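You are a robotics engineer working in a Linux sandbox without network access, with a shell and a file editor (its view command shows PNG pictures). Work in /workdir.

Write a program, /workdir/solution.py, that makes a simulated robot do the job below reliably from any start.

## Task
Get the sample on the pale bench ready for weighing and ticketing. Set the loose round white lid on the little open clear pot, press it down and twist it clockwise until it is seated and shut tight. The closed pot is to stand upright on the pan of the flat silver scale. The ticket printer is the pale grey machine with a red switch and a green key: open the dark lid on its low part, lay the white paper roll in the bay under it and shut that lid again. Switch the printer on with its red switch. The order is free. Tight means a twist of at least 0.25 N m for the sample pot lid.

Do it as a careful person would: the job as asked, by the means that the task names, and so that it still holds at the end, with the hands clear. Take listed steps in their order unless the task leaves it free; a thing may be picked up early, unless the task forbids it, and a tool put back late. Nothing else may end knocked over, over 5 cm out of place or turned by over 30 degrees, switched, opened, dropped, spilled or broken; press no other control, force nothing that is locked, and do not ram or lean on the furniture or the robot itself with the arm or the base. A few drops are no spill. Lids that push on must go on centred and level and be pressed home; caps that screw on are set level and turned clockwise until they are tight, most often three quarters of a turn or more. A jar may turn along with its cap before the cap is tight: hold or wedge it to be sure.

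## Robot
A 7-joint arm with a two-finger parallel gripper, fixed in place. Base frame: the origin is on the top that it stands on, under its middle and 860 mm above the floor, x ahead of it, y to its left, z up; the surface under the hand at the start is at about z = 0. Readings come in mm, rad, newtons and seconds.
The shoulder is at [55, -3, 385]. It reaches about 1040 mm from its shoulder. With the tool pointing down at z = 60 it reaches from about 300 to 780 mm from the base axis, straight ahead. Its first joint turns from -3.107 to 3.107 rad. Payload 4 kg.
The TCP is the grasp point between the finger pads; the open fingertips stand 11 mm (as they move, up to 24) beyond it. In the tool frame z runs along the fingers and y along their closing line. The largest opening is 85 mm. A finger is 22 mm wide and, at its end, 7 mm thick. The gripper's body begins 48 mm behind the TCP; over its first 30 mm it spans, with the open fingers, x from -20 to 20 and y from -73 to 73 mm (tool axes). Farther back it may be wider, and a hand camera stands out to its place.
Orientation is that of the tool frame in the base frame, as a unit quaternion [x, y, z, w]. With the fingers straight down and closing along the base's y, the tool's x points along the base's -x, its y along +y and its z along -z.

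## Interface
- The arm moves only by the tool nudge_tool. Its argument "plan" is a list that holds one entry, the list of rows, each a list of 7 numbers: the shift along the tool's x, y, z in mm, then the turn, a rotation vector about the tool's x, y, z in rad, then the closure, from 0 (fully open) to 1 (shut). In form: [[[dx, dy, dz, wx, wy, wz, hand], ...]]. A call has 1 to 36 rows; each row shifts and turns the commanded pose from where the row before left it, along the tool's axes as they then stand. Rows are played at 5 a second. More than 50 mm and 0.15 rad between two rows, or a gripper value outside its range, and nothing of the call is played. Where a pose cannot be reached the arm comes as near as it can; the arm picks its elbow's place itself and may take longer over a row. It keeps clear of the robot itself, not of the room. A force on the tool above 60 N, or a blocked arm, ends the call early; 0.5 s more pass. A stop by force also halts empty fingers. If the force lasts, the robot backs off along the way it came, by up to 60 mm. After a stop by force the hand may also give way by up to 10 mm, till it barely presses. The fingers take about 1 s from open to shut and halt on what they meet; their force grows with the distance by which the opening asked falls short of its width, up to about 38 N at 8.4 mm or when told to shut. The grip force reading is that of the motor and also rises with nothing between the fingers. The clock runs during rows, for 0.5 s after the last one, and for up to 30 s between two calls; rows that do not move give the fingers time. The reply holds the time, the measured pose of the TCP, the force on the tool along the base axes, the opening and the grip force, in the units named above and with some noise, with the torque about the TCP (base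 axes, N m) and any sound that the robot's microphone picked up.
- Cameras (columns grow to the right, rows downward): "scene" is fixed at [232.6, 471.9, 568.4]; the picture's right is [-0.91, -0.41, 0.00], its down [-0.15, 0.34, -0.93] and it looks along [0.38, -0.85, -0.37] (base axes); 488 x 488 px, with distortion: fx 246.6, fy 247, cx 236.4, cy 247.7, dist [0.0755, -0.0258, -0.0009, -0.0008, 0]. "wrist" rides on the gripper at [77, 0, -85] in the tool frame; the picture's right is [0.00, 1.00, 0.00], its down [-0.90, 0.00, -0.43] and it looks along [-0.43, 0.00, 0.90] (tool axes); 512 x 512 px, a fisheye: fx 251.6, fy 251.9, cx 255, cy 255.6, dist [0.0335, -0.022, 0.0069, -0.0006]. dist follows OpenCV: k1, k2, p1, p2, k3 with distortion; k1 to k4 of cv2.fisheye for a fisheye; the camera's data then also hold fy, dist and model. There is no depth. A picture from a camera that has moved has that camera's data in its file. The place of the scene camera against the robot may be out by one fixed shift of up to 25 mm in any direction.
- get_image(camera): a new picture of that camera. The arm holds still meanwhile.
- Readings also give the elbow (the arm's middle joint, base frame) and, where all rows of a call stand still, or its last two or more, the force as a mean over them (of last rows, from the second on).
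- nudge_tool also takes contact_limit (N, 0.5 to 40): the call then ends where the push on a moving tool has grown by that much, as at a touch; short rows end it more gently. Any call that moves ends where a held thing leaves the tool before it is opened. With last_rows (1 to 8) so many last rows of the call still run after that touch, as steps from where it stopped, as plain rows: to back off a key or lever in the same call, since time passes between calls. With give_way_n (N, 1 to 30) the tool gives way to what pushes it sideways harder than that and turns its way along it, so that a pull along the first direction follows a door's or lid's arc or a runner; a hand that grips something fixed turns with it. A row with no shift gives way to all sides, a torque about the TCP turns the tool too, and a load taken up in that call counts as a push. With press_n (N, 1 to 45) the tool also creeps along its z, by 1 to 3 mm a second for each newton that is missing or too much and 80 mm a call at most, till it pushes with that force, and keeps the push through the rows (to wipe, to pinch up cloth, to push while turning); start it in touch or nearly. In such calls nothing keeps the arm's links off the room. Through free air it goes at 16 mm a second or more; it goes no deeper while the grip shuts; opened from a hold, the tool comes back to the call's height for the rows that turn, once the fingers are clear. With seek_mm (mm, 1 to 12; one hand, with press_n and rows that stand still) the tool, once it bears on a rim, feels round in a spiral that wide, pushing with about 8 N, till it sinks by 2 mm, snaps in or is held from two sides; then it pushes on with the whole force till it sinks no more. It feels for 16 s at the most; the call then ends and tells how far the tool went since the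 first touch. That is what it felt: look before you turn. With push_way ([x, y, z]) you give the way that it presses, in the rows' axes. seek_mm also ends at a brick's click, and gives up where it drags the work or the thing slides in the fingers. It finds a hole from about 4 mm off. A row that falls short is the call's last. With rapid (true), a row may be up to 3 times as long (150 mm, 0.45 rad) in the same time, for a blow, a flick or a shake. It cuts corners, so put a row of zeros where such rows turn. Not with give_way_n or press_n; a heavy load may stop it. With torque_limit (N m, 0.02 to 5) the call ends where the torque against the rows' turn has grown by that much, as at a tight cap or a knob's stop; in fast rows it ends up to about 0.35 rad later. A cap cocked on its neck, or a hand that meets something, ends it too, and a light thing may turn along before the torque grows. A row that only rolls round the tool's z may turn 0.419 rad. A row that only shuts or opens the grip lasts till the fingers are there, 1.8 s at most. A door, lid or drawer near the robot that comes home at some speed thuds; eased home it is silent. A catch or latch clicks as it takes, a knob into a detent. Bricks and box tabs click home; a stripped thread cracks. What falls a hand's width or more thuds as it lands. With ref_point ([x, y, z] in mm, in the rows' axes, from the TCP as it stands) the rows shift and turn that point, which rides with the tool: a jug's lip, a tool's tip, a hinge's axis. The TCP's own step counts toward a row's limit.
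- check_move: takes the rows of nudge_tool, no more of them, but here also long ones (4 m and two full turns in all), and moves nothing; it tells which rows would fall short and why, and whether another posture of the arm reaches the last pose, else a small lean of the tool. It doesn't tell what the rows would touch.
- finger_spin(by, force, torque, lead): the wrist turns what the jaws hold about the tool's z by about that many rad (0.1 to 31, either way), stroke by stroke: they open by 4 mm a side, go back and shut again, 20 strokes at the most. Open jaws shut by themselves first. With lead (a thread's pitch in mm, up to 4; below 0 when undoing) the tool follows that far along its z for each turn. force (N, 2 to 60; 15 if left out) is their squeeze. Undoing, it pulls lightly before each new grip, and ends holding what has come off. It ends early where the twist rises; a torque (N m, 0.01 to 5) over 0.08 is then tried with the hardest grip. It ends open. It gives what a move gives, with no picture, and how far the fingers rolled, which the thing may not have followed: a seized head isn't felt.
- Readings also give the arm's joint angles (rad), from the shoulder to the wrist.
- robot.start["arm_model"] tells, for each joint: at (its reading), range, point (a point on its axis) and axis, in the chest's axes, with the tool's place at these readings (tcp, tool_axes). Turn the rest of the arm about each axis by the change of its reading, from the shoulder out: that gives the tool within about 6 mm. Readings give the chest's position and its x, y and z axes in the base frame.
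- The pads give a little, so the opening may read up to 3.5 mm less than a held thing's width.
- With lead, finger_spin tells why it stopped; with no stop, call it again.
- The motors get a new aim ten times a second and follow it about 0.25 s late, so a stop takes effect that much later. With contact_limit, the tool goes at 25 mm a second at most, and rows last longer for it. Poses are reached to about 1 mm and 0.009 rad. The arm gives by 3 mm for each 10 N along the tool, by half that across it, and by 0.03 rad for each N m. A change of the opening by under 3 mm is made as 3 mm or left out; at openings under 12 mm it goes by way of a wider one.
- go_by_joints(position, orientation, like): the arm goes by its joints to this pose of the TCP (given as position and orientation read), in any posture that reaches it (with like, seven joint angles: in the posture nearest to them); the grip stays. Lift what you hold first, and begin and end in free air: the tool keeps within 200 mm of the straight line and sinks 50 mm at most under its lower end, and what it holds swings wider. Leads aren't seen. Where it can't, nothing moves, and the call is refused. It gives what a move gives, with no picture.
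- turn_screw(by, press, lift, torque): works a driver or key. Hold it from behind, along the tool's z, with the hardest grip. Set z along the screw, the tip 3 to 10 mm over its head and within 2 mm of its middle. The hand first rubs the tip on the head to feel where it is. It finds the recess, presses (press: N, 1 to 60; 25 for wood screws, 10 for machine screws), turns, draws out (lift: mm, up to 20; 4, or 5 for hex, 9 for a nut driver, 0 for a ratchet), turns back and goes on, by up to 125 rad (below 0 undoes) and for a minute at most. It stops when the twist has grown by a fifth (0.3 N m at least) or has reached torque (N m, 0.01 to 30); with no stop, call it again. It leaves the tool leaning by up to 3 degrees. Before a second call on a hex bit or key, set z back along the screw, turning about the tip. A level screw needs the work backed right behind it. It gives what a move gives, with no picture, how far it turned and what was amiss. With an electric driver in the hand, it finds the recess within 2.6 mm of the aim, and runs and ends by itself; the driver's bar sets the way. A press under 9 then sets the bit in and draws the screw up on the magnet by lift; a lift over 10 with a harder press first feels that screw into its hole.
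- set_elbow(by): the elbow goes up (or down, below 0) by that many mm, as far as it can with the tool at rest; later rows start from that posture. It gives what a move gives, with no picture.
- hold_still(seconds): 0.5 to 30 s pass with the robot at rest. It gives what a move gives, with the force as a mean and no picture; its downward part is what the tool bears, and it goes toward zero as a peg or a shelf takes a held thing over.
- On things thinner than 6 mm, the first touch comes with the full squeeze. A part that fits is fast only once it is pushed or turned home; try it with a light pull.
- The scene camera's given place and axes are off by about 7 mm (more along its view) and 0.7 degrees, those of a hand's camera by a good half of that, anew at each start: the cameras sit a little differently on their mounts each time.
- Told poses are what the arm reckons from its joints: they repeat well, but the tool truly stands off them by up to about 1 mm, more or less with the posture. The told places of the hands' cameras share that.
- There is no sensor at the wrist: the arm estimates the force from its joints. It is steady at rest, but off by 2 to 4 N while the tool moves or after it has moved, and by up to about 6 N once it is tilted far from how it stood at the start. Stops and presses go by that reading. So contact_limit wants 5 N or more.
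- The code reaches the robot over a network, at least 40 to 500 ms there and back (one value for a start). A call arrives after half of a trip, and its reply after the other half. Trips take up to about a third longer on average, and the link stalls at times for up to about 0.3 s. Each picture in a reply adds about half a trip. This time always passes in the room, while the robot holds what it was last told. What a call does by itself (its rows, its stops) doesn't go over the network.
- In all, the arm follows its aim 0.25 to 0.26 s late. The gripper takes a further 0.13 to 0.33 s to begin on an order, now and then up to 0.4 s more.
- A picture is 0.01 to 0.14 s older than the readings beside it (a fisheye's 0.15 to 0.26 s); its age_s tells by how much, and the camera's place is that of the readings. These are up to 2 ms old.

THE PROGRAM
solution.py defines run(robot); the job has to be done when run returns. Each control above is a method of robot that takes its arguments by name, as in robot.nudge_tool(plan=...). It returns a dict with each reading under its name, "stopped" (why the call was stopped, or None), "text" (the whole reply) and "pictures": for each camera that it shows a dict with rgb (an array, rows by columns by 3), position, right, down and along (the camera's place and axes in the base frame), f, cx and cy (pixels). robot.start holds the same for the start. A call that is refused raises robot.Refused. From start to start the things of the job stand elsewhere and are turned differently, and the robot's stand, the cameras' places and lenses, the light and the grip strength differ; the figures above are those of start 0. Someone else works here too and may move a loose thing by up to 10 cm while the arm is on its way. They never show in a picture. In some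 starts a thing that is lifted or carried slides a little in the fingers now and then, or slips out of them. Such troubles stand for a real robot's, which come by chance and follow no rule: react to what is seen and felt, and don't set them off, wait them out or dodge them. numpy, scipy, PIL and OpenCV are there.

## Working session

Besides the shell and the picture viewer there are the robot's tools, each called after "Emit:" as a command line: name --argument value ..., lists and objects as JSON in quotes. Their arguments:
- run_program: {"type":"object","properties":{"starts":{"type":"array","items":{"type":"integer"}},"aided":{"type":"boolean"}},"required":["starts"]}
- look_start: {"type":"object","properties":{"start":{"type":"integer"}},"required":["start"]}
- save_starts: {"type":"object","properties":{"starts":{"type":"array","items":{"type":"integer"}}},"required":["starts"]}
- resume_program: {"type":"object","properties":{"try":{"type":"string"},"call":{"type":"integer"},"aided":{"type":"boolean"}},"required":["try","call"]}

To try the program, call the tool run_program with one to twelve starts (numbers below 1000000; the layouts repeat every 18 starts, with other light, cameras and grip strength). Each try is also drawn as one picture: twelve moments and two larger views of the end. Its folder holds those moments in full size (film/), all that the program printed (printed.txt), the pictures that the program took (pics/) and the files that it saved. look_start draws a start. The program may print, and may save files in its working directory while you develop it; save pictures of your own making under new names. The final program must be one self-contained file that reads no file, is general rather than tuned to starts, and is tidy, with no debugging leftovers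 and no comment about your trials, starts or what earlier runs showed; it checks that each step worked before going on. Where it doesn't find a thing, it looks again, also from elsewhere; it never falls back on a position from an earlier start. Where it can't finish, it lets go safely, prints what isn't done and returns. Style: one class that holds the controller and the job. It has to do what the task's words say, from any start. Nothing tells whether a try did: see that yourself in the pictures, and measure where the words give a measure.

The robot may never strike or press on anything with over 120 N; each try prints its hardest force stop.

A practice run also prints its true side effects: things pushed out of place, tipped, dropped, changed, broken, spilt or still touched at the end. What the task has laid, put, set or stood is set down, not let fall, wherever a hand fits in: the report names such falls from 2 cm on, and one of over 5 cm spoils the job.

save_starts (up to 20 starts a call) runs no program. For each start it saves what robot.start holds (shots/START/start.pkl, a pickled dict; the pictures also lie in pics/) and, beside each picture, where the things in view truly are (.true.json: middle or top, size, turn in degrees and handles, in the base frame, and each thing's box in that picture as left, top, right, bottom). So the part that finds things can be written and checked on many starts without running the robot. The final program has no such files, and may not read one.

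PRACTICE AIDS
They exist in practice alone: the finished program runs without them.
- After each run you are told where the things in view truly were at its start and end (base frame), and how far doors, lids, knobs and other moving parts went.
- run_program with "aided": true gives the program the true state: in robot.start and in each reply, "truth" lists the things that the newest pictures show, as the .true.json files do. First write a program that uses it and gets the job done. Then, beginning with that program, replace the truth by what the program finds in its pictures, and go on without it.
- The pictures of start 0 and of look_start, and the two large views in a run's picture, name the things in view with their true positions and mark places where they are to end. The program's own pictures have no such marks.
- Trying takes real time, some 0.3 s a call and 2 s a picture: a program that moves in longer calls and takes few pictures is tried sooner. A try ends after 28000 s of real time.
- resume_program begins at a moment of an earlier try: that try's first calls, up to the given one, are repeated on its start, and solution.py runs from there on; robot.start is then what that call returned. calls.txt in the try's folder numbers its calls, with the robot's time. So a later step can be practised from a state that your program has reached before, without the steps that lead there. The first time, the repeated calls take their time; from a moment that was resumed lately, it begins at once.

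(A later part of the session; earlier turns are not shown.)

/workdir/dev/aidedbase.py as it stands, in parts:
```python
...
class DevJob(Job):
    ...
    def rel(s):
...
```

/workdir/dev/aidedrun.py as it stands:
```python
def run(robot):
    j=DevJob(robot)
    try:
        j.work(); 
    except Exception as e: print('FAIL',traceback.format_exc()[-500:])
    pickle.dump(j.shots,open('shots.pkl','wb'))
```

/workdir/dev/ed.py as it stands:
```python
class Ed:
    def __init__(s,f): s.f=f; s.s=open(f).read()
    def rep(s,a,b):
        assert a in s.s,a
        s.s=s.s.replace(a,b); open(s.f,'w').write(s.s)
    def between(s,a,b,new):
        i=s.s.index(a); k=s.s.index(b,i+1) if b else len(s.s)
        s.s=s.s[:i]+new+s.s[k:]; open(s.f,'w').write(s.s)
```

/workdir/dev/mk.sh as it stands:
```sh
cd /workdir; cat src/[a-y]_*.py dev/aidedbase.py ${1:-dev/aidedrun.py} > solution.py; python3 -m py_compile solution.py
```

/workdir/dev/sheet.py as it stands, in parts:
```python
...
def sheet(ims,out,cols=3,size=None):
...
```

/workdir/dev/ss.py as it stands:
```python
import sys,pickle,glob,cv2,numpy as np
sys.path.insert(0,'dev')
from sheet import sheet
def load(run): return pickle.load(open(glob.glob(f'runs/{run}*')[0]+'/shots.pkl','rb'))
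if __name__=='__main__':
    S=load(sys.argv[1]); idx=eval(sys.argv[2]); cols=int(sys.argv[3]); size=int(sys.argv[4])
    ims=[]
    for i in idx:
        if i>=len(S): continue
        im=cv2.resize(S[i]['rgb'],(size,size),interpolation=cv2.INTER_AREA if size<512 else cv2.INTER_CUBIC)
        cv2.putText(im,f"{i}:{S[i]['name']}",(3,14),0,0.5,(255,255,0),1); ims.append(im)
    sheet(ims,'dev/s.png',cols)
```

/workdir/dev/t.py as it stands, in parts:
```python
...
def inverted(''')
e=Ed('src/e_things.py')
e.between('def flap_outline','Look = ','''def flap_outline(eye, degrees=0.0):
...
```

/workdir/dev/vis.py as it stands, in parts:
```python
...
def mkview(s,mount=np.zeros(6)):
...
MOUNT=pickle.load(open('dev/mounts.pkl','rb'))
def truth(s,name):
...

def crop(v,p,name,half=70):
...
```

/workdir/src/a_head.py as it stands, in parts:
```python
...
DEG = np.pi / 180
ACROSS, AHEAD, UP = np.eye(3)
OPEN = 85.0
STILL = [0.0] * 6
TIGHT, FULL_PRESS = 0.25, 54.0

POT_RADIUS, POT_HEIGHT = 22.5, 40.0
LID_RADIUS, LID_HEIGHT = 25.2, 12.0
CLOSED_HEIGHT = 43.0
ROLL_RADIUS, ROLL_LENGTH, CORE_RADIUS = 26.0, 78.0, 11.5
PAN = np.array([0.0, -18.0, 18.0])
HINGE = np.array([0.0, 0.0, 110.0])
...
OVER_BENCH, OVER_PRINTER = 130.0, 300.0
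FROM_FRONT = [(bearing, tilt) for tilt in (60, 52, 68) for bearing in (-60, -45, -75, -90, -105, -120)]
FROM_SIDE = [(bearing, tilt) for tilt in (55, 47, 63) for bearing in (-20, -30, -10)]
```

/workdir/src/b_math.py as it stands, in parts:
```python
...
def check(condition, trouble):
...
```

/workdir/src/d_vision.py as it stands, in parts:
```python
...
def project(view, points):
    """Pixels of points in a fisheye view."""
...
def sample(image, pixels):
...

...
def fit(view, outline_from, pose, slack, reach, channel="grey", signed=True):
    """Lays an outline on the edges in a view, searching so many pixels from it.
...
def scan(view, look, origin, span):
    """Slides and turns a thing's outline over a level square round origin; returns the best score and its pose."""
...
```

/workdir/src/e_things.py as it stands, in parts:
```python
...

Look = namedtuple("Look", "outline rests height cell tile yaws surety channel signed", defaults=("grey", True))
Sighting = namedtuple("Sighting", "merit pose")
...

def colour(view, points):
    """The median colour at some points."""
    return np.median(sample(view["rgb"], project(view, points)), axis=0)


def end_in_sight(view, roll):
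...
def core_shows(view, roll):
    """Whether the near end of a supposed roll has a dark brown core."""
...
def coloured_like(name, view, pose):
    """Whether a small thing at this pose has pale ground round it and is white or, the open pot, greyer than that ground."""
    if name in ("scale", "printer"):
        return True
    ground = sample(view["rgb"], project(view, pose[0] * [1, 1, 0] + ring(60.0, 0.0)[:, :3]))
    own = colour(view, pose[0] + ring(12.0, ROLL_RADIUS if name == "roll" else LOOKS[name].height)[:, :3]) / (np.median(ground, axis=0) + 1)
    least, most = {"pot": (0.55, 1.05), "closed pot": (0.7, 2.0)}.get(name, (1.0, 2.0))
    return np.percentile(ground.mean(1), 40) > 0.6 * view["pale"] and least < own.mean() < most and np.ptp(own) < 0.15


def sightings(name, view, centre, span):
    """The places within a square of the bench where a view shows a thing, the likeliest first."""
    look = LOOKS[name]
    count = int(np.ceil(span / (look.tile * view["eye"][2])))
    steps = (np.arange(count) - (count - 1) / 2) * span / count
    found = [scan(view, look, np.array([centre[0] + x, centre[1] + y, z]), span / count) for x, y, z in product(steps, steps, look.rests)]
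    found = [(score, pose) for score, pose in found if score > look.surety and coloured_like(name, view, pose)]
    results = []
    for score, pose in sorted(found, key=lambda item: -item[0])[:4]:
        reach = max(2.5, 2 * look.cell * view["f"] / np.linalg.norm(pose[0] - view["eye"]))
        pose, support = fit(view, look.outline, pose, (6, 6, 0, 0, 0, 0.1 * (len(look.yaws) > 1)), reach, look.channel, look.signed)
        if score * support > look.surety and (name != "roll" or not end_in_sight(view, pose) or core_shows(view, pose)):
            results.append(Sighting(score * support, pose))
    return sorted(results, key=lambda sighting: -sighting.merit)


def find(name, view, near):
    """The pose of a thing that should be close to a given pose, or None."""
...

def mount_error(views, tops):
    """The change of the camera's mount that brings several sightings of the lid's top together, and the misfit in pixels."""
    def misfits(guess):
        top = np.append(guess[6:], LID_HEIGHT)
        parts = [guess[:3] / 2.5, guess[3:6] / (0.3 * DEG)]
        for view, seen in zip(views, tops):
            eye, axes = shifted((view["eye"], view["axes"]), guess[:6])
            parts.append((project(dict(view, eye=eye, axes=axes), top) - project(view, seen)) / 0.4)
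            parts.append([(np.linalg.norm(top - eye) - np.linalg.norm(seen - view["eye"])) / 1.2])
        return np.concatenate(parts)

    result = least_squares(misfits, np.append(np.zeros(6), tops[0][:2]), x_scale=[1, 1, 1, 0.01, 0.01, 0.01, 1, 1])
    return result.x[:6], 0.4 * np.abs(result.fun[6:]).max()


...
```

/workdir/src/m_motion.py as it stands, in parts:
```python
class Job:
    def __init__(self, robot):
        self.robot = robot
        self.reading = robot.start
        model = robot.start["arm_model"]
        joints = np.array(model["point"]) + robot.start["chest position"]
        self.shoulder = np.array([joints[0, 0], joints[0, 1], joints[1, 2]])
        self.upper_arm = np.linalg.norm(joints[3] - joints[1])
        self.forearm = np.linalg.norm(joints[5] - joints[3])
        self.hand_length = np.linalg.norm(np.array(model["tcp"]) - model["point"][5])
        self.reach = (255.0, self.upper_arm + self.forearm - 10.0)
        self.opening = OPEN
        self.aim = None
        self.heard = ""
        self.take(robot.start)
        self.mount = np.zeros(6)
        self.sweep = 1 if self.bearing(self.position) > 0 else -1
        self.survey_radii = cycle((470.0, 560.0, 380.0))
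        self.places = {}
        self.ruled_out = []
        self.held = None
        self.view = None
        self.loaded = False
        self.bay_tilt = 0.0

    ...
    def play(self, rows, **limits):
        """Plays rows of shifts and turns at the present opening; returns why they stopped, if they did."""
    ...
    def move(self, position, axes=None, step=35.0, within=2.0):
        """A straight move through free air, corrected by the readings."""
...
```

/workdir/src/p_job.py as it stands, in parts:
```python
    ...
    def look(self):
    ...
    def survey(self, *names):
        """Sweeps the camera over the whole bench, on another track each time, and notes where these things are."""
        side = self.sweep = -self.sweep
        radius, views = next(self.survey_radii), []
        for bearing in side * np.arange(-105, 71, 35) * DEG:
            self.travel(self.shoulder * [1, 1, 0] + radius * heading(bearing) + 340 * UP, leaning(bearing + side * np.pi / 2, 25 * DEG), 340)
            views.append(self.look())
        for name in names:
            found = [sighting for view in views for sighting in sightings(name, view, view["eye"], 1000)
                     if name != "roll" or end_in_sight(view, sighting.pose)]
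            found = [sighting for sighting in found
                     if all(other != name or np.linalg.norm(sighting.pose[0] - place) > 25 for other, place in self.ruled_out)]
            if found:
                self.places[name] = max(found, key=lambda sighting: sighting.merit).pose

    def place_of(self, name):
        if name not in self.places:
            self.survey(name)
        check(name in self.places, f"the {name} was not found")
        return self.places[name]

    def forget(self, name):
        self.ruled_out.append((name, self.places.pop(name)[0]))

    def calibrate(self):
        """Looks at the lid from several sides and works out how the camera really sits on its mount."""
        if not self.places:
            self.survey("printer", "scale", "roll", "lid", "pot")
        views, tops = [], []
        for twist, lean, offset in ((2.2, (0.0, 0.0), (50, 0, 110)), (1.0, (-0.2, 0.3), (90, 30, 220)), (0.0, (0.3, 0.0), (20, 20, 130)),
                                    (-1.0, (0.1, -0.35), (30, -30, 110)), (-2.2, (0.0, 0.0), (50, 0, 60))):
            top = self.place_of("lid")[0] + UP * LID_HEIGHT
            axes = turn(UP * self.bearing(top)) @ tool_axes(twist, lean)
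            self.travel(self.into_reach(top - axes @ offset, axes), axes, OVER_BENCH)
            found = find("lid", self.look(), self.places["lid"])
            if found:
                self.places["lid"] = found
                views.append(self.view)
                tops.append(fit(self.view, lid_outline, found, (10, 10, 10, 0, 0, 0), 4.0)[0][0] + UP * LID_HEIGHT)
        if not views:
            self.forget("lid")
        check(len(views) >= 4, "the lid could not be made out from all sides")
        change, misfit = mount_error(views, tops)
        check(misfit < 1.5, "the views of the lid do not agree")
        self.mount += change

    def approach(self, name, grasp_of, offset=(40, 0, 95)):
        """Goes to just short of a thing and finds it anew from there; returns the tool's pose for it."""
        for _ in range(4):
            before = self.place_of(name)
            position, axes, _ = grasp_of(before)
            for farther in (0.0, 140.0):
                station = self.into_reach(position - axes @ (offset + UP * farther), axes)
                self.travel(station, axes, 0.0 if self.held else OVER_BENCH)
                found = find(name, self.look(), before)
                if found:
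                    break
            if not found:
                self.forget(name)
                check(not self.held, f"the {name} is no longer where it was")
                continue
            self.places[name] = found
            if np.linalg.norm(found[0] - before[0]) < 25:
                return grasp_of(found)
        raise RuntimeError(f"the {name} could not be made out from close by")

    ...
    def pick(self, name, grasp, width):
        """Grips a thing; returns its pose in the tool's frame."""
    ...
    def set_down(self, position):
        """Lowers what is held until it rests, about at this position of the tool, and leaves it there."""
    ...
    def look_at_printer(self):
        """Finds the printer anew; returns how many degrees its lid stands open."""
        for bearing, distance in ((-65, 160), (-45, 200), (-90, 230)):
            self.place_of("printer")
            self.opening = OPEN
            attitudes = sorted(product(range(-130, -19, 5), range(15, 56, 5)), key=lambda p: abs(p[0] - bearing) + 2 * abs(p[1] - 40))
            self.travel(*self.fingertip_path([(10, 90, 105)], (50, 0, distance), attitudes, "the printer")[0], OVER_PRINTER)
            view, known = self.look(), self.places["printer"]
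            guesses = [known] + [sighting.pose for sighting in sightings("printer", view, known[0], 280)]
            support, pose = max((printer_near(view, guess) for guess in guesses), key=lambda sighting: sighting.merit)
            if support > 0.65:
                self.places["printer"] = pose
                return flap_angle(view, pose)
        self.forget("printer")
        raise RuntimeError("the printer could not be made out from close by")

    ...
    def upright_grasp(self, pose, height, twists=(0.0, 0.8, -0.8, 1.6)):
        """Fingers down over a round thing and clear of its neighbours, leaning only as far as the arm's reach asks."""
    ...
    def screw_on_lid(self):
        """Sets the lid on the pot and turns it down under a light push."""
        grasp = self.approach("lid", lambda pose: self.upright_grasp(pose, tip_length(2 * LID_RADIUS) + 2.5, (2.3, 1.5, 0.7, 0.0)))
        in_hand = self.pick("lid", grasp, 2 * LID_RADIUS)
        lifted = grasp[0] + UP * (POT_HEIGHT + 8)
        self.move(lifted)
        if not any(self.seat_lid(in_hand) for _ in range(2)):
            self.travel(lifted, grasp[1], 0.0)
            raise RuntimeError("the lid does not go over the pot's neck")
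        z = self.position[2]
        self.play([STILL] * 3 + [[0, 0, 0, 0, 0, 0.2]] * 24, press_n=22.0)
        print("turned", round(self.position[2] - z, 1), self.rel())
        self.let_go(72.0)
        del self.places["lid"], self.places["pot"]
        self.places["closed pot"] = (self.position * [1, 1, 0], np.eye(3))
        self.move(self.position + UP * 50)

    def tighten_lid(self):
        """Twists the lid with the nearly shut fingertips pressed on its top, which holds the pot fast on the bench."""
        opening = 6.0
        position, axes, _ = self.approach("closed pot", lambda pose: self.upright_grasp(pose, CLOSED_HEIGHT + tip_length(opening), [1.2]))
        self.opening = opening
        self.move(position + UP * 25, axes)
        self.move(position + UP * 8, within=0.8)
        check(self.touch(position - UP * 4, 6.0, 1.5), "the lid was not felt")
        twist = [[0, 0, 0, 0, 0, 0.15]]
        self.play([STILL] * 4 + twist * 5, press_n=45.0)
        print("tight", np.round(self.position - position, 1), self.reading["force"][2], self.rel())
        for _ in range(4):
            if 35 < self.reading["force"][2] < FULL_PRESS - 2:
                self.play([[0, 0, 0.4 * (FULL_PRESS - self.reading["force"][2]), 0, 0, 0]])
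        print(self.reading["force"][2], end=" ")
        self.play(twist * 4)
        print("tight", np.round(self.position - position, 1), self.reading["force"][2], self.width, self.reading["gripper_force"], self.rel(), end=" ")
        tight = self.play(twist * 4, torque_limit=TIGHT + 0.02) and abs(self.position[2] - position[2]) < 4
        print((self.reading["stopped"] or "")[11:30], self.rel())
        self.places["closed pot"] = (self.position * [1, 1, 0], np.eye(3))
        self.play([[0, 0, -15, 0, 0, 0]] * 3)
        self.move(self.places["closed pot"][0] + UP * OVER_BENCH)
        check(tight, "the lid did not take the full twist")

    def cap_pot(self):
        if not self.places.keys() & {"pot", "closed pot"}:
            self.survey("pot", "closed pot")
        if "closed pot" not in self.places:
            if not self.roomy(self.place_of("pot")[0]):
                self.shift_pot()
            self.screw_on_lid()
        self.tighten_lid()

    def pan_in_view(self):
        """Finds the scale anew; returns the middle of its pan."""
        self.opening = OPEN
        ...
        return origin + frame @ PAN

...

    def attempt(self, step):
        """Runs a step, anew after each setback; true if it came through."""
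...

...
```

```bash
cd /workdir && PYTHONPATH=dev python3 - <<'E'
from ed import Ed
e=Ed('src/a_head.py'); e.rep('TIGHT, FULL_PRESS = 0.25, 54.0','TIGHT = 0.25')
e=Ed('src/e_things.py')
e.between('Look = namedtuple','def colour(','''Look = namedtuple("Look", "outline rest height cell tile yaws surety channel signed", defaults=("grey", True))
Sighting = namedtuple("Sighting", "merit pose")
LOOKS = {"lid": Look(lid_outline, 0.0, LID_HEIGHT, 2.5, 0.6, [0], 0.5),
         "closed pot": Look(closed_outline, 0.0, CLOSED_HEIGHT, 2.5, 0.6, [0], 0.5),
         "pot on the pan": Look(closed_outline, PAN[2], CLOSED_HEIGHT, 2.0, 1.0, [0], 0.02, signed=False),
         "pot": Look(pot_outline, 0.0, POT_HEIGHT / 2, 2.5, 0.3, [0], 0.3, "warmth"),
         "roll": Look(roll_outline, ROLL_RADIUS, 0.0, 3.0, 0.5, range(0, 180, 10), 0.27),
         "scale": Look(scale_outline, 0.0, PAN[2], 5.0, 3.0, range(0, 360, 5), 0.35),
         "printer": Look(flap_outline, 0.0, HINGE[2], 5.0, 3.0, range(0, 360, 5), 0.45)}


''')
e.rep('''    if name in ("scale", "printer"):''','''    if name in ("scale", "printer", "pot on the pan"):''')
e.rep('''    least, most = {"pot": (0.55, 1.05), "closed pot": (0.7, 2.0)}.get(name, (1.0, 2.0))''','''    least, most = (0.55, 1.05) if name == "pot" else (1.0, 2.0)''')
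e.rep('''centre[1] + y, z]), span / count) for x, y, z in product(steps, steps, look.rests)]''','''centre[1] + y, look.rest]), span / count) for x, y in product(steps, steps)]''')
e.rep('''def mount_error''','''def agreed_place(name, views):
    """The best sighting of a thing in views of the whole bench, or None; a small thing has to show in two of them."""
    found = [(view, sighting) for view in views for sighting in sightings(name, view, view["eye"], 1100)]
    for view, (_, pose) in sorted(found, key=lambda item: -item[1].merit):
        backed = any(other is not view and np.linalg.norm(sighting.pose[0] - pose[0]) < 30 for other, sighting in found)
        if name in ("scale", "printer") or (backed and (name != "roll" or end_in_sight(view, pose))):
            return pose
    return None


def mount_error''')
e=Ed('src/m_motion.py'); e.rep('''        self.ruled_out = []
''','')
e=Ed('src/p_job.py')
e.between('''            found = [sighting for view in views''','''    def place_of''','''            found = agreed_place(name, views)
            if found:
                self.places[name] = found

''')
e.between('''    def forget(''','''    def calibrate''','')
e.rep('self.forget("lid")','del self.places["lid"]'); e.rep('self.forget(name)','del self.places[name]'); e.rep('self.forget("printer")','del self.places["printer"]')
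e.between('''        twist = [[0, 0, 0, 0, 0, 0.15]]''','''    def cap_pot''','''        self.play([STILL] * 4 + [[0, 0, 0, 0, 0, 0.15]] * 8, press_n=45.0)
        print("tight", np.round(self.position - position, 1), self.reading["force"][2], self.width, self.rel(), end=" ")
        seated = abs(self.position[2] - position[2]) < 3
        tight = seated and any(self.takes_twist() for _ in range(3))
        print(self.rel())
        self.places["closed pot"] = (self.position * [1, 1, 0], np.eye(3))
        self.play([[0, 0, -15, 0, 0, 0]] * 3)
        self.move(self.places["closed pot"][0] + UP * OVER_BENCH)
        check(tight, "the lid did not take the full twist")

    def takes_twist(self):
        """Lets the twist die away under full pressure, then turns on; true if it grows to that of a tight lid."""
        self.play([STILL] * 10, press_n=45.0)
        print("probe", end=" ")
        return "torque" in (self.play([[0, 0, 0, 0, 0, 0.1]] * 3, torque_limit=TIGHT + 0.03) or "")

''')
e.between('''    def pan_in_view''','''    def attempt''','''    def look_at_scale(self, offset):
        """Finds the scale anew; returns the middle of its pan and the closed pot's pose on it, or None."""
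        self.opening = OPEN
        self.approach("scale", lambda pose: self.upright_grasp(pose, 0.0), offset)
        origin, frame = self.places["scale"]
        pan = origin + frame @ PAN
        return pan, next((sighting.pose for sighting in sightings("pot on the pan", self.view, pan, 130)), None)

    def weigh_pot(self):
        """Carries the closed pot low over the bench and stands it in the middle of the pan."""
        pan, standing = self.look_at_scale(SCALE_VIEWS[0])
        if standing:
            self.places["closed pot"] = standing
            grasp = self.upright_grasp(standing, 38.0)
        else:
            grasp = self.approach("closed pot", lambda pose: self.upright_grasp(pose, 38.0))
        self.pick("closed pot", grasp, 2 * LID_RADIUS)
        self.move(grasp[0] * [1, 1, 0] + UP * (PAN[2] + 50))
        self.move(pan + UP * 50, step=20.0)
        self.set_down(pan + UP * 38)
        for offset in SCALE_VIEWS:
            pan, standing = self.look_at_scale(offset)
            if standing and np.linalg.norm(standing[0] - pan) < 20:
                return
        raise RuntimeError("the closed pot does not stand in the middle of the pan")

''')
e=Ed('src/a_head.py'); e.rep('''FROM_FRONT =''','''SCALE_VIEWS = ((20, 0, 190), (-50, 0, 170), (90, 50, 190))
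FROM_FRONT =''')
e=Ed('dev/aidedbase.py'); e.between("    def forget","    def rel","")
E
python3 - <<'E'
exec(open('dev/vis.py').read())
for r in "028_start26 028_start30 021_start19 021_start21 021_start23 020_start13 020_start14".split():
    o=[]
    for s in load(r)[:45]:
        if s['name'] not in('scale','closed pot'): continue
        v=mkview(s,MOUNT.get(r,s.get('mount'))); T=truth(s,'closed pot'); K=truth(s,'scale'); pan=K[0]+K[1]@PAN
        if s['name']=='closed pot' and T[0][2]<10: o.append('bench %d'%(100*max([x.merit for x in sightings('closed pot',v,T[0],280)]+[0]))); continue
        L=sightings('pot on the pan',v,pan,130)
        o.append('%s %s'%('ON' if T[0][2]>10 else 'off',[(round(m*100),round(np.linalg.norm(p[0]-T[0]))) for m,p in L]))
    print(r,*o,sep=' | ')
for r in "028_start26 028_start30 021_start19 021_start21 021_start23 021_start26 021_start30".split():
    S=[s for s in load(r) if s['name']=='survey'][:6]; V=[mkview(s) for s in S]; o=[]
    for n in ('lid','pot','roll','scale','printer','closed pot'):
        p=agreed_place(n,V); o.append('%s %s'%(n,p and round(np.linalg.norm(p[0]-truth(S[-1],'lid' if n=='closed pot' else n)[0]))))
    print(r,*o,sep=' | ')
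E
```

```text
028_start26 | bench 89 | bench 90 | off [(9, 428)] | bench 90 | ON [(29, 1)] | ON [(32, 1)] | ON [(33, 1)] | ON [(44, 1)] | ON [(52, 0)] | ON [(43, 0)] | ON [(37, 1)] | ON [(3, 60)] | ON [(57, 1)]
028_start30 | bench 92 | bench 92 | off [(14, 341)] | bench 91 | ON [(70, 0)]
021_start19 | bench 91 | off [(9, 372)] | bench 90 | ON [(8, 71)]
021_start21 | bench 91 | off [(9, 334)] | bench 88 | ON [(51, 1)]
021_start23 | bench 92 | off [(7, 229)] | bench 91 | ON [(57, 1)]
020_start13 | bench 92 | off [(6, 179)] | bench 91 | ON [(62, 0)]
020_start14 | bench 91 | off [(7, 400)] | bench 89 | ON [(53, 0)]
028_start26 | lid 4 | pot 1 | roll 1 | scale 4 | printer 2 | closed pot None
028_start30 | lid 4 | pot 2 | roll 3 | scale 2 | printer 3 | closed pot 35
021_start19 | lid 9 | pot 13 | roll 15 | scale 9 | printer 7 | closed pot None
021_start21 | lid 5 | pot 9 | roll 4 | scale 7 | printer 3 | closed pot None
021_start23 | lid 3 | pot 6 | roll None | scale 5 | printer 3 | closed pot 25
021_start26 | lid 4 | pot 1 | roll 1 | scale 3 | printer 2 | closed pot None
021_start30 | lid 4 | pot 1 | roll 9 | scale 3 | printer 3 | closed pot 35
```

```bash
cd /workdir && sed -i 's/CLOSED_HEIGHT, 2.0, 1.0, \[0\], 0.02, signed=False/CLOSED_HEIGHT, 2.0, 0.2, [0], 0.24, signed=False/' src/e_things.py && python3 - <<'E'
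exec(open('dev/vis.py').read())
ims=[]
for r in "021_start23 021_start21 021_start19 028_start26".split():
    S=[s for s in load(r) if s['name']=='survey'][:6]; T=truth(S[-1],'roll')
    for i,s in enumerate(S):
        v=mkview(s)
        if np.linalg.norm((v['eye']-T[0])[:2])>700 or sample(v['clear'],project(v,T[0][None]))[0]<.5: continue
        sc,p=scan(v,LOOKS['roll'],T[0],60); q,su=fit(v,roll_outline,p,(6,6,0,0,0,.1),3)
        print(r,i,(T[0]-v['eye']).round(),round(sc,2),round(su,2),coloured_like('roll',v,p),end_in_sight(v,q),core_shows(v,q),[round(m*100) for m,x in sightings('roll',v,v['eye'],1100) if np.linalg.norm(x[0]-T[0])<30])
        ims.append(crop(v,q,'roll'))
sheet(ims,'dev/s.png',7)
E
```

```text
021_start23 2 [ 428.  231. -422.] 0.71 0.86 True False False [59]
021_start23 3 [ 364.  -44. -423.] 0.76 0.89 True False True [53]
021_start21 1 [ 530.  397. -423.] 0.46 0.59 False True False []
021_start21 2 [ 319.  209. -423.] 0.77 0.73 True True True [58]
021_start21 3 [ 252.  -67. -423.] 0.49 0.83 True False False [41]
021_start19 1 [ 437.  353. -423.] 0.69 0.78 True True True [46]
021_start19 2 [ 225.  166. -423.] 0.77 0.87 True False True [58]
028_start26 3 [ 110.  411. -424.] 0.73 0.67 True True True [43, 43]
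028_start26 4 [ 214.  148. -424.] 0.75 0.77 True True True [58]
```

View /workdir/dev/s.png

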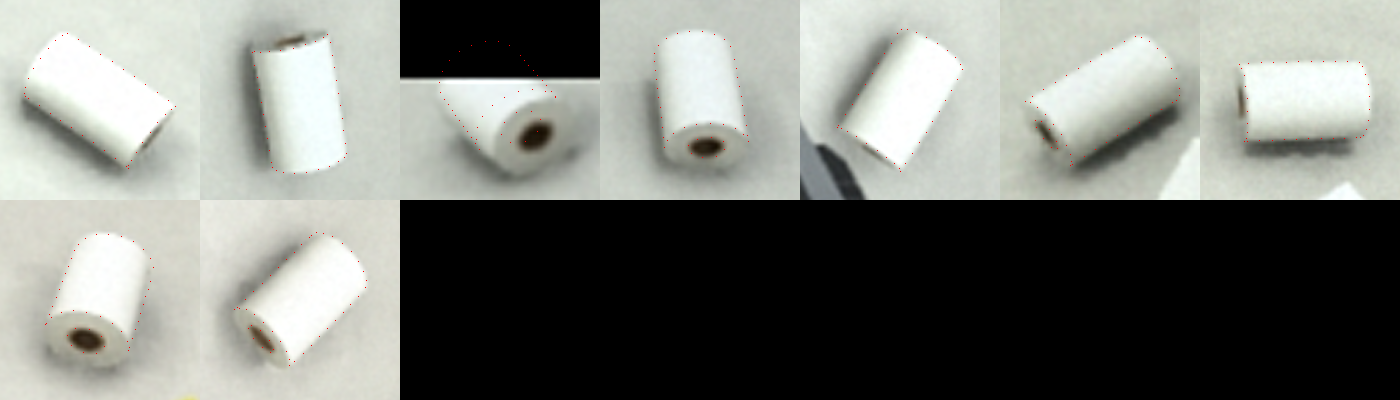

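```bash
cd /workdir && PYTHONPATH=dev python3 - <<'E'
from ed import Ed
e=Ed('src/e_things.py')
e.rep('''        if name in ("scale", "printer") or (backed and (name != "roll" or end_in_sight(view, pose))):
            return pose
''','''        if name == "roll":
            backed = core_shows(view, pose) and (backed or end_in_sight(view, pose))
        if backed or name in ("scale", "printer"):
            return pose
''')
e.rep('''a small thing has to show in two of them."""''','''a small thing needs a second sign."""''')
E
sh dev/mk.sh
```

```text
(no output)
```

Emit:
run_program --starts '[20,25,27,35]' --aided true

```text
start 20: the program ran to its end; ended at 341 s after 178 calls; force stops 0; side effects: none; picture: runs/032_start20/film.png
truly, at the start (base frame, mm): sample pot middle [381.0, 85.0, 20.0], turned 97.0 degrees; check scale pan top [360.0, -258.0, 18.0], turned 180.0 degrees; ticket roll lid middle [681.0, -439.0, 110.0], turned to -0.0 degrees (shut 0.0, open 105.0); ticket roll middle [679.0, -1.0, 26.0], turned -174.0 degrees; ticket station power switch middle [713.0, -364.0, 72.0], turned to -8.0 degrees (shut -8.0, open 8.0); slate blue tester bottle pump middle [260.0, -487.0, 194.0], slid to -0.0 (shut 0.0, open 8.0); check scale tare button middle [305.0, -154.0, 19.0], slid to -0.0 (shut 0.0, open 2.0); check scale middle [360.0, -240.0, 9.0], turned 180.0 degrees; rubber stamp middle [550.0, -300.0, 39.0], turned -170.0 degrees
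truly, at the end (base frame, mm): sample pot middle [362.0, -259.0, 38.0], turned 58.0 degrees; check scale pan top [360.0, -258.0, 18.0], turned 180.0 degrees; ticket roll lid middle [681.0, -439.0, 110.0], turned to -0.0 degrees (shut 0.0, open 105.0); ticket station power switch middle [713.0, -365.0, 72.0], turned to 8.0 degrees (shut -8.0, open 8.0); sample pot lid middle [362.0, -259.0, 55.0], turned -103.0 degrees; slate blue tester bottle pump middle [260.0, -487.0, 194.0], slid to -0.0 (shut 0.0, open 8.0); check scale middle [360.0, -240.0, 9.0], turned 180.0 degrees; check scale tare button middle [305.0, -154.0, 19.0], slid to -0.0 (shut 0.0, open 2.0); copper brown shampoo bottle pump middle [132.0, -497.0, 206.0], slid to -0.0 (shut 0.0, open 8.0); slate blue tester bottle middle [260.0, -490.0, 88.0], turned 180.0 degrees; rubber stamp middle [550.0, -300.0, 39.0], turned -170.0 degrees; ink pad middle [430.0, -470.0, 8.0], turned 180.0 degrees; return slip card middle [580.0, -175.0, 0.0], turned -176.0 degrees; copper brown shampoo bottle middle [130.0, -500.0, 93.0], turned 180.0 degrees; green print key middle [658.0, -366.0, 73.0], slid to -0.0 (shut 0.0, open 4.0); sage green hair oil box flap middle [20.0, -478.0, 152.0], turned to -0.0 degrees (shut 0.0, open 160.0)
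truly, parts that move: ticket roll lid turns from 0 (shut) to 105 (open) degrees: -0 at the start, -0 to 105 on the way, -0 at the end; ticket station power switch turns from -8 (shut) to 8 (open) degrees: -8 at the start, -8 to 8 on the way, 8 at the end; slate blue tester bottle pump slides from 0 (shut) to 8 (open) mm: -0 at the start, -0 to -0 on the way, -0 at the end; check scale tare button slides from 0 (shut) to 2 (open) mm: -0 at the start, -0 to -0 on the way, -0 at the end; plum shampoo box flap turns from 0 (shut) to 160 (open) degrees: -0 at the start, -0 to -0 on the way, -0 at the end; sage green hair oil box flap turns from 0 (shut) to 160 (open) degrees: -0 at the start, -0 to -0 on the way, -0 at the end; copper brown shampoo bottle pump slides from 0 (shut) to 8 (open) mm: -0 at the start, -0 to -0 on the way, -0 at the end; coral body wash bottle pump slides from 0 (shut) to 8 (open) mm: -0 at the start, -0 to -0 on the way, -0 at the end
JUMP approach [-0.3  1.  -0.9  0.7 -2.5 -1.7  3. ] [-0.   0.8  0.   0.8  0.   1.6  0.1]
grip roll 51.9 24.6; held [ 1.4 -0.1  4. ] 1.0; bay 6.0 [ 1.6 56.  91.5] 91.7
grip pot 44.4 24.7; grip lid 50.8 24.5; neck [-0.4  0.5  5.1] True (95, 97)
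neck [-0.2  0.2  0.3] True (95, 97)
turned -3.6 (208, 69)
tight [ 5.1 -0.3 -1.3] 43.6 0.0 (200, 56) probe (199, 58)
STOP ['cap_pot', 'attempt'] stopped in row 3: the held thing left the tool; the commanded pose is  [435.  45.  96.] 6.0
grip closed pot 50.4 24.6; The job is done.

start 25: the program ran to its end; ended at 399 s after 203 calls; force stops 0; side effects: none; picture: runs/032_start25/film.png
truly, at the start (base frame, mm): sample pot middle [277.0, 140.0, 20.0], turned -86.0 degrees; check scale pan top [360.0, -258.0, 18.0], turned 180.0 degrees; ticket roll lid middle [681.0, -439.0, 110.0], turned to -0.0 degrees (shut 0.0, open 105.0); ticket roll middle [683.0, -23.0, 26.0], turned 53.0 degrees; copper brown shampoo bottle pump middle [132.0, -497.0, 206.0], slid to -0.0 (shut 0.0, open 8.0); slate blue tester bottle pump middle [260.0, -487.0, 194.0], slid to -0.0 (shut 0.0, open 8.0); white price ticket middle [250.0, -700.0, 457.0], turned 180.0 degrees; white scalp cream tube middle [215.0, -740.0, 559.0], turned -30.0 degrees; sage green hair oil box flap middle [20.0, -478.0, 152.0], turned to -0.0 degrees (shut 0.0, open 160.0); white scalp cream tube middle [144.0, -740.0, 559.0], turned -179.0 degrees; white scalp cream tube middle [290.0, -740.0, 559.0], turned -179.0 degrees; copper brown shampoo bottle middle [130.0, -500.0, 93.0], turned 180.0 degrees; slate blue tester bottle middle [260.0, -490.0, 88.0], turned 180.0 degrees; sage green hair oil box flap middle [-70.0, -458.0, 152.0], turned to -0.0 degrees (shut 0.0, open 160.0); white scalp cream tube middle [216.0, -798.0, 559.0], turned -180.0 degrees; sage green hair oil box middle [20.0, -480.0, 76.0], turned 174.0 degrees
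truly, at the end (base frame, mm): sample pot middle [362.0, -257.0, 38.0], turned 179.0 degrees; check scale pan top [360.0, -258.0, 18.0], turned 180.0 degrees; ticket roll lid middle [681.0, -439.0, 110.0], turned to -0.0 degrees (shut 0.0, open 105.0); sample pot lid middle [362.0, -257.0, 55.0], turned -162.0 degrees; slate blue tester bottle pump middle [260.0, -487.0, 194.0], slid to -0.0 (shut 0.0, open 8.0); check scale middle [360.0, -240.0, 9.0], turned 180.0 degrees; check scale tare button middle [305.0, -154.0, 19.0], slid to -0.0 (shut 0.0, open 2.0); rubber stamp middle [550.0, -300.0, 39.0], turned -170.0 degrees; copper brown shampoo bottle pump middle [132.0, -497.0, 206.0], slid to -0.0 (shut 0.0, open 8.0); slate blue tester bottle middle [260.0, -490.0, 88.0], turned 180.0 degrees; ink pad middle [430.0, -470.0, 8.0], turned 180.0 degrees; return slip card middle [580.0, -175.0, 0.0], turned -176.0 degrees; green print key middle [658.0, -366.0, 73.0], slid to -0.0 (shut 0.0, open 4.0); copper brown shampoo bottle middle [130.0, -500.0, 93.0], turned 180.0 degrees; price ticket station plug middle [540.0, -558.0, 85.0], turned 180.0 degrees; sage green hair oil box flap middle [20.0, -478.0, 152.0], turned to -0.0 degrees (shut 0.0, open 160.0)
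truly, parts that move: ticket roll lid turns from 0 (shut) to 105 (open) degrees: -0 at the start, -0 to 103.4 on the way, -0 at the end; copper brown shampoo bottle pump slides from 0 (shut) to 8 (open) mm: -0 at the start, -0 to -0 on the way, -0 at the end; slate blue tester bottle pump slides from 0 (shut) to 8 (open) mm: -0 at the start, -0 to -0 on the way, -0 at the end; sage green hair oil box flap turns from 0 (shut) to 160 (open) degrees: -0 at the start, -0 to -0 on the way, -0 at the end; sage green hair oil box flap turns from 0 (shut) to 160 (open) degrees: -0 at the start, -0 to -0 on the way, -0 at the end; hair oil box flap turns from 0 (shut) to 160 (open) degrees: -0 at the start, -0 to -0 on the way, -0 at the end; plum shampoo box flap turns from 0 (shut) to 160 (open) degrees: -0 at the start, -0 to -0 on the way, -0 at the end; sage green hair oil box flap turns from 0 (shut) to 160 (open) degrees: -0 at the start, -0 to -0 on the way, -0 at the end
JUMP approach [-0.5  1.4 -1.5  1.2 -1.6 -1.7  3.1] [-0.   0.8  0.   0.8  0.1  1.6  0.9]
grip roll 51.9 41.0; held [ 1.6 -1.   3. ] 1.0; bay 6.0 [ 3.3 55.9 91.7] 91.7
JUMP approach [-0.8  0.5 -1.8  2.1 -2.7 -1.2  2.5] [ 0.6 -0.1  0.   2.1  0.   1.1  0. ]
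refused
grip pot 44.7 41.2; JUMP approach [-0.9  0.6 -1.5  1.8 -2.5 -1.3  2.9] [0.1 0.2 0.  1.8 0.  1.1 0.5]
grip lid 50.7 41.9; neck [ 0.1 -0.8  6.8] True (275, -86)
neck [-0.3  0.   6.9] True (274, -85)
Setback: the lid does not go over the pot's neck.
grip lid 50.7 41.4; neck [0.2 0.6 6.3] True (274, -85)
neck [-0.2  0.2  0.6] True (275, -85)
turned -3.4 (28, -113)
tight [ 7.   0.4 -1.2] 46.0 6.3 (19, -172) probe (18, 180)
grip closed pot 50.7 42.1; The job is done.

start 27: the program ran to its end; ended at 387 s after 200 calls; force stops 0; side effects: none; picture: runs/032_start27/film.png
truly, at the start (base frame, mm): sample pot middle [168.0, -250.0, 20.0], turned 99.0 degrees; check scale pan top [72.0, -508.0, 18.0], turned 135.0 degrees; ticket roll lid middle [172.0, -863.0, 110.0], turned to -0.0 degrees (shut 0.0, open 105.0); ticket roll middle [625.0, -576.0, 26.0], turned 15.0 degrees; ticket station power switch middle [247.0, -832.0, 72.0], turned to -8.0 degrees (shut -8.0, open 8.0); copper brown shampoo bottle pump middle [-258.0, -515.0, 206.0], slid to -0.0 (shut 0.0, open 8.0); slate blue tester bottle pump middle [-160.0, -599.0, 194.0], slid to -0.0 (shut 0.0, open 8.0); hair oil box flap middle [-179.0, -158.0, 152.0], turned to -0.0 degrees (shut 0.0, open 160.0); sage green hair oil box flap middle [-324.0, -423.0, 152.0], turned to -0.0 degrees (shut 0.0, open 160.0); sage green hair oil box flap middle [-374.0, -345.0, 152.0], turned to -0.0 degrees (shut 0.0, open 160.0); navy hair mask tube middle [-269.0, -269.0, 104.0], turned 147.0 degrees; copper brown shampoo bottle middle [-262.0, -516.0, 93.0], turned 135.0 degrees
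truly, at the end (base frame, mm): sample pot middle [72.0, -508.0, 38.0], turned 12.0 degrees; check scale pan top [72.0, -508.0, 18.0], turned 135.0 degrees; ticket roll lid middle [171.0, -863.0, 110.0], turned to -0.0 degrees (shut 0.0, open 105.0); ticket station power switch middle [247.0, -832.0, 72.0], turned to 8.0 degrees (shut -8.0, open 8.0); sample pot lid middle [72.0, -508.0, 55.0], turned 146.0 degrees; slate blue tester bottle pump middle [-160.0, -599.0, 194.0], slid to -0.0 (shut 0.0, open 8.0); check scale middle [85.0, -495.0, 9.0], turned 135.0 degrees; check scale tare button middle [107.0, -395.0, 19.0], slid to -0.0 (shut 0.0, open 2.0); rubber stamp middle [177.0, -672.0, 39.0], turned 145.0 degrees; copper brown shampoo bottle pump middle [-258.0, -515.0, 206.0], slid to -0.0 (shut 0.0, open 8.0); slate blue tester bottle middle [-163.0, -601.0, 88.0], turned 135.0 degrees; ink pad middle [-28.0, -707.0, 8.0], turned 135.0 degrees; return slip card middle [286.0, -605.0, 0.0], turned 139.0 degrees; copper brown shampoo bottle middle [-262.0, -516.0, 93.0], turned 135.0 degrees; green print key middle [207.0, -794.0, 73.0], slid to -0.0 (shut 0.0, open 4.0); sage green hair oil box flap middle [-324.0, -423.0, 152.0], turned to -0.0 degrees (shut 0.0, open 160.0)
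truly, parts that move: ticket roll lid turns from 0 (shut) to 105 (open) degrees: -0 at the start, -0 to 103.9 on the way, -0 at the end; ticket station power switch turns from -8 (shut) to 8 (open) degrees: -8 at the start, -8 to 8 on the way, 8 at the end; copper brown shampoo bottle pump slides from 0 (shut) to 8 (open) mm: -0 at the start, -0 to -0 on the way, -0 at the end; slate blue tester bottle pump slides from 0 (shut) to 8 (open) mm: -0 at the start, -0 to -0 on the way, -0 at the end; hair oil box flap turns from 0 (shut) to 160 (open) degrees: -0 at the start, -0 to -0 on the way, -0 at the end; sage green hair oil box flap turns from 0 (shut) to 160 (open) degrees: -0 at the start, -0 to -0 on the way, -0 at the end; sage green hair oil box flap turns from 0 (shut) to 160 (open) degrees: -0 at the start, -0 to -0 on the way, -0 at the end; check scale tare button slides from 0 (shut) to 2 (open) mm: -0 at the start, -0 to -0 on the way, -0 at the end
JUMP load_printer [-0.7  0.9  0.9  1.3  0.3  0.3 -1.1] [-1.1  0.8  0.   1.3  1.4  0.6 -1.8]
Setback: the fingers missed the roll.
grip roll 51.9 23.5; STOP ['swing', 'travel'] stopped in row 5: the held thing left the tool; the commanded pose is  [ 347. -686.   86.] 23.9
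Setback: the roll slipped out of the fingers.
grip roll 51.7 23.8; held [2.3 0.1 1.5] 1.0; bay 32.0 [ -5.4  56.9 100. ] 98.5
JUMP approach [-2.7  0.3 -1.8  2.1 -2.8 -1.1  2.7] [-1.2 -0.1  0.   2.1  0.   1.1  0. ]
refused
grip pot 44.8 23.3; JUMP approach [-2.   0.4 -1.2  1.8 -2.7 -1.2  2.6] [-1.1  0.2  0.   1.8 -0.   1.1 -0.1]
grip lid 50.8 23.8; neck [ 0.4 -0.1  0.6] True (32, 99)
turned -4.2 (145, 71)
tight [ 3.1 -6.6 -1.1] 45.1 6.0 (135, 15) probe (135, 12)
grip closed pot 50.0 23.8; The job is done.

start 35: the program ran to its end; ended at 410 s after 228 calls; force stops 0; side effects: none; picture: runs/032_start35/film.png
truly, at the start (base frame, mm): sample pot middle [207.0, -200.0, 20.0], turned -16.0 degrees; check scale pan top [72.0, -437.0, 18.0], turned 135.0 degrees; ticket roll lid middle [172.0, -792.0, 110.0], turned to -0.0 degrees (shut 0.0, open 105.0); ticket roll middle [571.0, -486.0, 26.0], turned -171.0 degrees; ticket station power switch middle [247.0, -762.0, 72.0], turned to -8.0 degrees (shut -8.0, open 8.0)
truly, at the end (base frame, mm): sample pot middle [73.0, -439.0, 38.0], turned -121.0 degrees; check scale pan top [72.0, -437.0, 18.0], turned 135.0 degrees; ticket roll lid middle [172.0, -792.0, 110.0], turned to -0.0 degrees (shut 0.0, open 105.0); ticket station power switch middle [247.0, -762.0, 72.0], turned to 8.0 degrees (shut -8.0, open 8.0); sample pot lid middle [73.0, -439.0, 55.0], turned 132.0 degrees; slate blue tester bottle pump middle [-160.0, -528.0, 194.0], slid to -0.0 (shut 0.0, open 8.0); check scale middle [85.0, -424.0, 9.0], turned 135.0 degrees; check scale tare button middle [107.0, -325.0, 19.0], slid to -0.0 (shut 0.0, open 2.0); rubber stamp middle [177.0, -601.0, 39.0], turned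 145.0 degrees; copper brown shampoo bottle pump middle [-258.0, -444.0, 206.0], slid to -0.0 (shut 0.0, open 8.0); slate blue tester bottle middle [-163.0, -530.0, 88.0], turned 135.0 degrees; ink pad middle [-28.0, -636.0, 8.0], turned 135.0 degrees; return slip card middle [286.0, -534.0, 0.0], turned 139.0 degrees; green print key middle [207.0, -723.0, 73.0], slid to -0.0 (shut 0.0, open 4.0); copper brown shampoo bottle middle [-262.0, -445.0, 93.0], turned 135.0 degrees; price ticket station plug middle [-13.0, -776.0, 85.0], turned 135.0 degrees
truly, parts that move: ticket roll lid turns from 0 (shut) to 105 (open) degrees: -0 at the start, -0 to 103.4 on the way, -0 at the end; ticket station power switch turns from -8 (shut) to 8 (open) degrees: -8 at the start, -8 to 8 on the way, 8 at the end; slate blue tester bottle pump slides from 0 (shut) to 8 (open) mm: -0 at the start, -0 to -0 on the way, -0 at the end; sage green hair oil box flap turns from 0 (shut) to 160 (open) degrees: -0 at the start, -0 to -0 on the way, -0 at the end; check scale tare button slides from 0 (shut) to 2 (open) mm: -0 at the start, -0 to -0 on the way, -0 at the end; sage green hair oil box flap turns from 0 (shut) to 160 (open) degrees: -0 at the start, -0 to -0 on the way, -0 at the end; green print key slides from 0 (shut) to 4 (open) mm: -0 at the start, -0 to -0 on the way, -0 at the end; spray bottle trigger turns from 0 (shut) to 20 (open) degrees: -0 at the start, -0 to -0 on the way, -0 at the end
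grip roll 52.0 37.3; STOP ['swing', 'travel'] stopped in row 6: the held thing left the tool; the commanded pose is  [ 421. -588.   84.] 0.0
Setback: the roll slipped out of the fingers.
grip roll 52.0 36.9; STOP ['move', 'move'] stopped in row 2: the held thing left the tool; the commanded pose is  [ 494. -571.   85.] 39.1
Setback: the roll slipped out of the fingers.
grip roll 51.7 37.1; held [ 1.8 -0.8  1.8] 1.0; bay 14.0 [ 0.6 56.5 94.7] 93.9
grip pot 44.9 37.2; grip lid 50.7 36.8; neck [ 1.4 -0.4  6.1] True (151, -16)
neck [0.2 0.4 5.9] True (151, -16)
Setback: the lid does not go over the pot's neck.
grip lid 50.7 36.8; neck [ 0.  -0.4  0.8] True (151, -16)
turned -3.3 (263, -43)
tight [ 3.5 -5.7 -1.2] 43.8 6.5 (254, -102) probe probe (253, -121)
grip closed pot 50.3 37.0; The job is done.
```

```bash
cd /workdir && python3 - <<'E'
exec(open('dev/vis.py').read())
for r in "032_start20 032_start25 032_start27 032_start35 028_start26 028_start30".split():
    S=load(r); o=[]
    for s in S:
        P,A=s['tool']
        if s['name']=='lid':
            v=mkview(s,s['mount']); T=truth(s,'lid'); p=find('lid',v,T); q,su=fit(v,lid_outline,p,(3,3,5,0,0,0),2); o.append('LID %s dz%.1f'%(((p[0]-T[0])@A)[:2].round(1),q[0][2]))
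        if s['name']=='pot' and s['by']=='seat_lid':
            v=mkview(s,s['mount']); T=truth(s,'pot'); p=find('pot',v,T); t=s['truth']['sample pot lid']
            q,su=fit(v,pot_outline,p,(3,3,5,0,0,0),2,'warmth')
            o.append('pot %s dz%.1f held %s'%(((p[0]-T[0])@A)[:2].round(1),q[0][2],((t['centre']-P)@A).round(1)))
    print(r[4:],S[-1]['mount'][:3].round(1),(S[-1]['mount'][3:]/DEG).round(2),*o,sep=' | ')
E
grep -c slipped runs/*/printed.txt | grep -v ":0"; grep -h "slipped\|left the tool" runs/01[5-9]*/printed.txt runs/02[01]*/printed.txt | cut -c1-170
```

```text
start20 | [-3.6 -1.7  1.5] | [-0.06 -0.11  0.06] | LID [ 0.9 -1. ] dz-0.4
start25 | [ 3.7  2.5 -1.6] | [-0.09 -0.54  0.25] | LID [-0.3  0.1] dz-0.2 | LID [-0.6 -0. ] dz0.8
start27 | [2.9 0.6 1.4] | [-0.16  0.38 -0.12] | LID [ 0.2 -0.1] dz0.4
start35 | [ 3.4 -2.3 -2.3] | [0.13 0.08 0.05] | LID [1.1 0.6] dz-0.1 | LID [ 0.2 -0.4] dz-0.3
start26 | [-2.4 -0.9 -2.7] | [-0.03  0.01 -0.03] | LID [-0.3 -0.5] dz0.0
start30 | [-3.5  0.8 -0. ] | [-0.03 -0.03  0.07] | LID [-0.1  0.4] dz-0.0
runs/015_start0/printed.txt:2
runs/018_start0/printed.txt:1
runs/028_start26/printed.txt:1
runs/032_start27/printed.txt:1
runs/032_start35/printed.txt:2
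STOP swing stopped in row 1: the held thing left the tool; the commanded pose is now the measured one
    check(self.width > self.held[1] - 6, f"the {self.held[0]} slipped out of the fingers")
RuntimeError: the roll slipped out of the fingers
STOP ['move', 'lay_roll'] stopped in row 4: the held thing left the tool; the commanded pose is  [ 678. -336.   74.] 41.6
Setback: the roll slipped out of the fingers.
STOP ['move', 'move'] stopped in row 1: the held thing left the tool; the commanded pose is  [338. 263.  75.] 18.0
```

View /workdir/runs/032_start35/film.png

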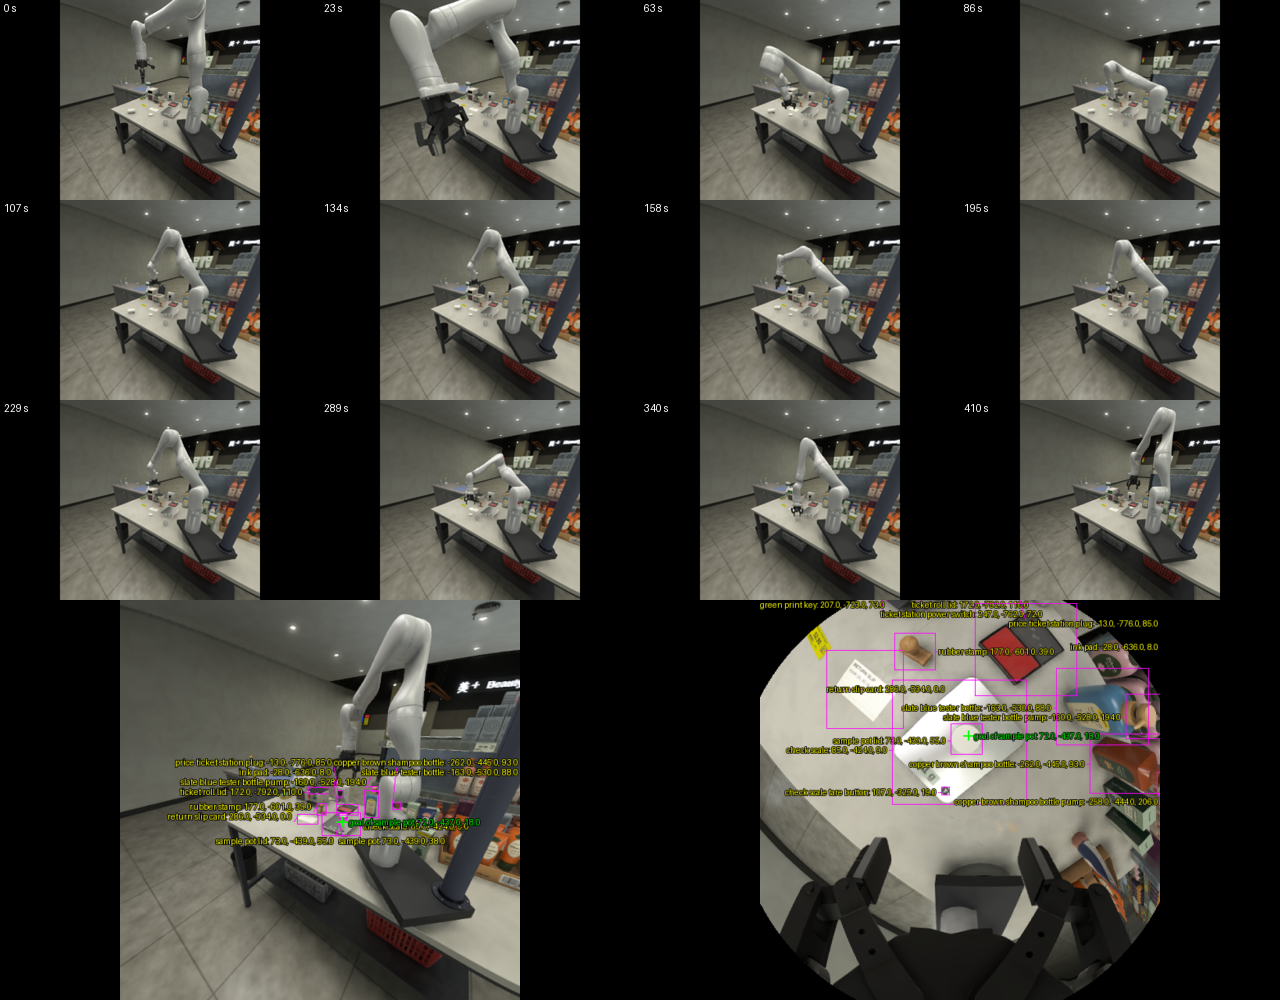

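```bash
cd /workdir && python3 - <<'E'
exec(open('dev/vis.py').read())
for r in "032_start20 032_start25 032_start27 032_start35 028_start26 028_start30".split():
    S=load(r); o=[]
    for s in S:
        P,A=s['tool']
        if s['name']=='pot' and s['width']<60:
            v=mkview(s,s['mount']); T=truth(s,'pot'); p=find('pot',v,T); t=s['truth']['sample pot lid']
            q,su=fit(v,pot_outline,p,(3,3,5,0,0,0),2,'warmth')
            o.append('pot %s dz%.1f held %s'%(((p[0]-T[0])@A)[:2].round(1),q[0][2],((t['centre']-P)@A).round(1)))
    print(r[4:],*o,sep=' | ')
E
```

```text
start20 | pot [-0.4 -0.1] dz1.0 held [-1.  -0.9 17.3] | pot [ 0.1 -0.5] dz1.0 held [-1.1 -0.1 17.4]
start25 | pot [-0.5  0.5] dz1.3 held [-0.4 -0.6 18.5] | pot [-0.3  0.8] dz1.0 held [-1.  -0.1 18. ] | pot [-0.4  1. ] dz1.3 held [-0.6 -0.2 17.9] | pot [-0.7  1.2] dz1.3 held [ 0.2 -0.8 18.2]
start27 | pot [ 0.5 -0.4] dz0.8 held [-1.7  0.2 17.4]
start35 | pot [ 0.4 -0.1] dz1.5 held [-0.7 -0.3 17.6] | pot [-0.6  0.7] dz1.4 held [-0.6 -0.4 17.4] | pot [0.3 0.3] dz1.5 held [-0.2  0.3 18.1]
start26 | pot [ 0.  -0.1] dz0.8 held [ 0.2 -0.  18. ]
start30 | pot [0.1 0.7] dz0.8 held [-0.5 -0.3 17.9]
```

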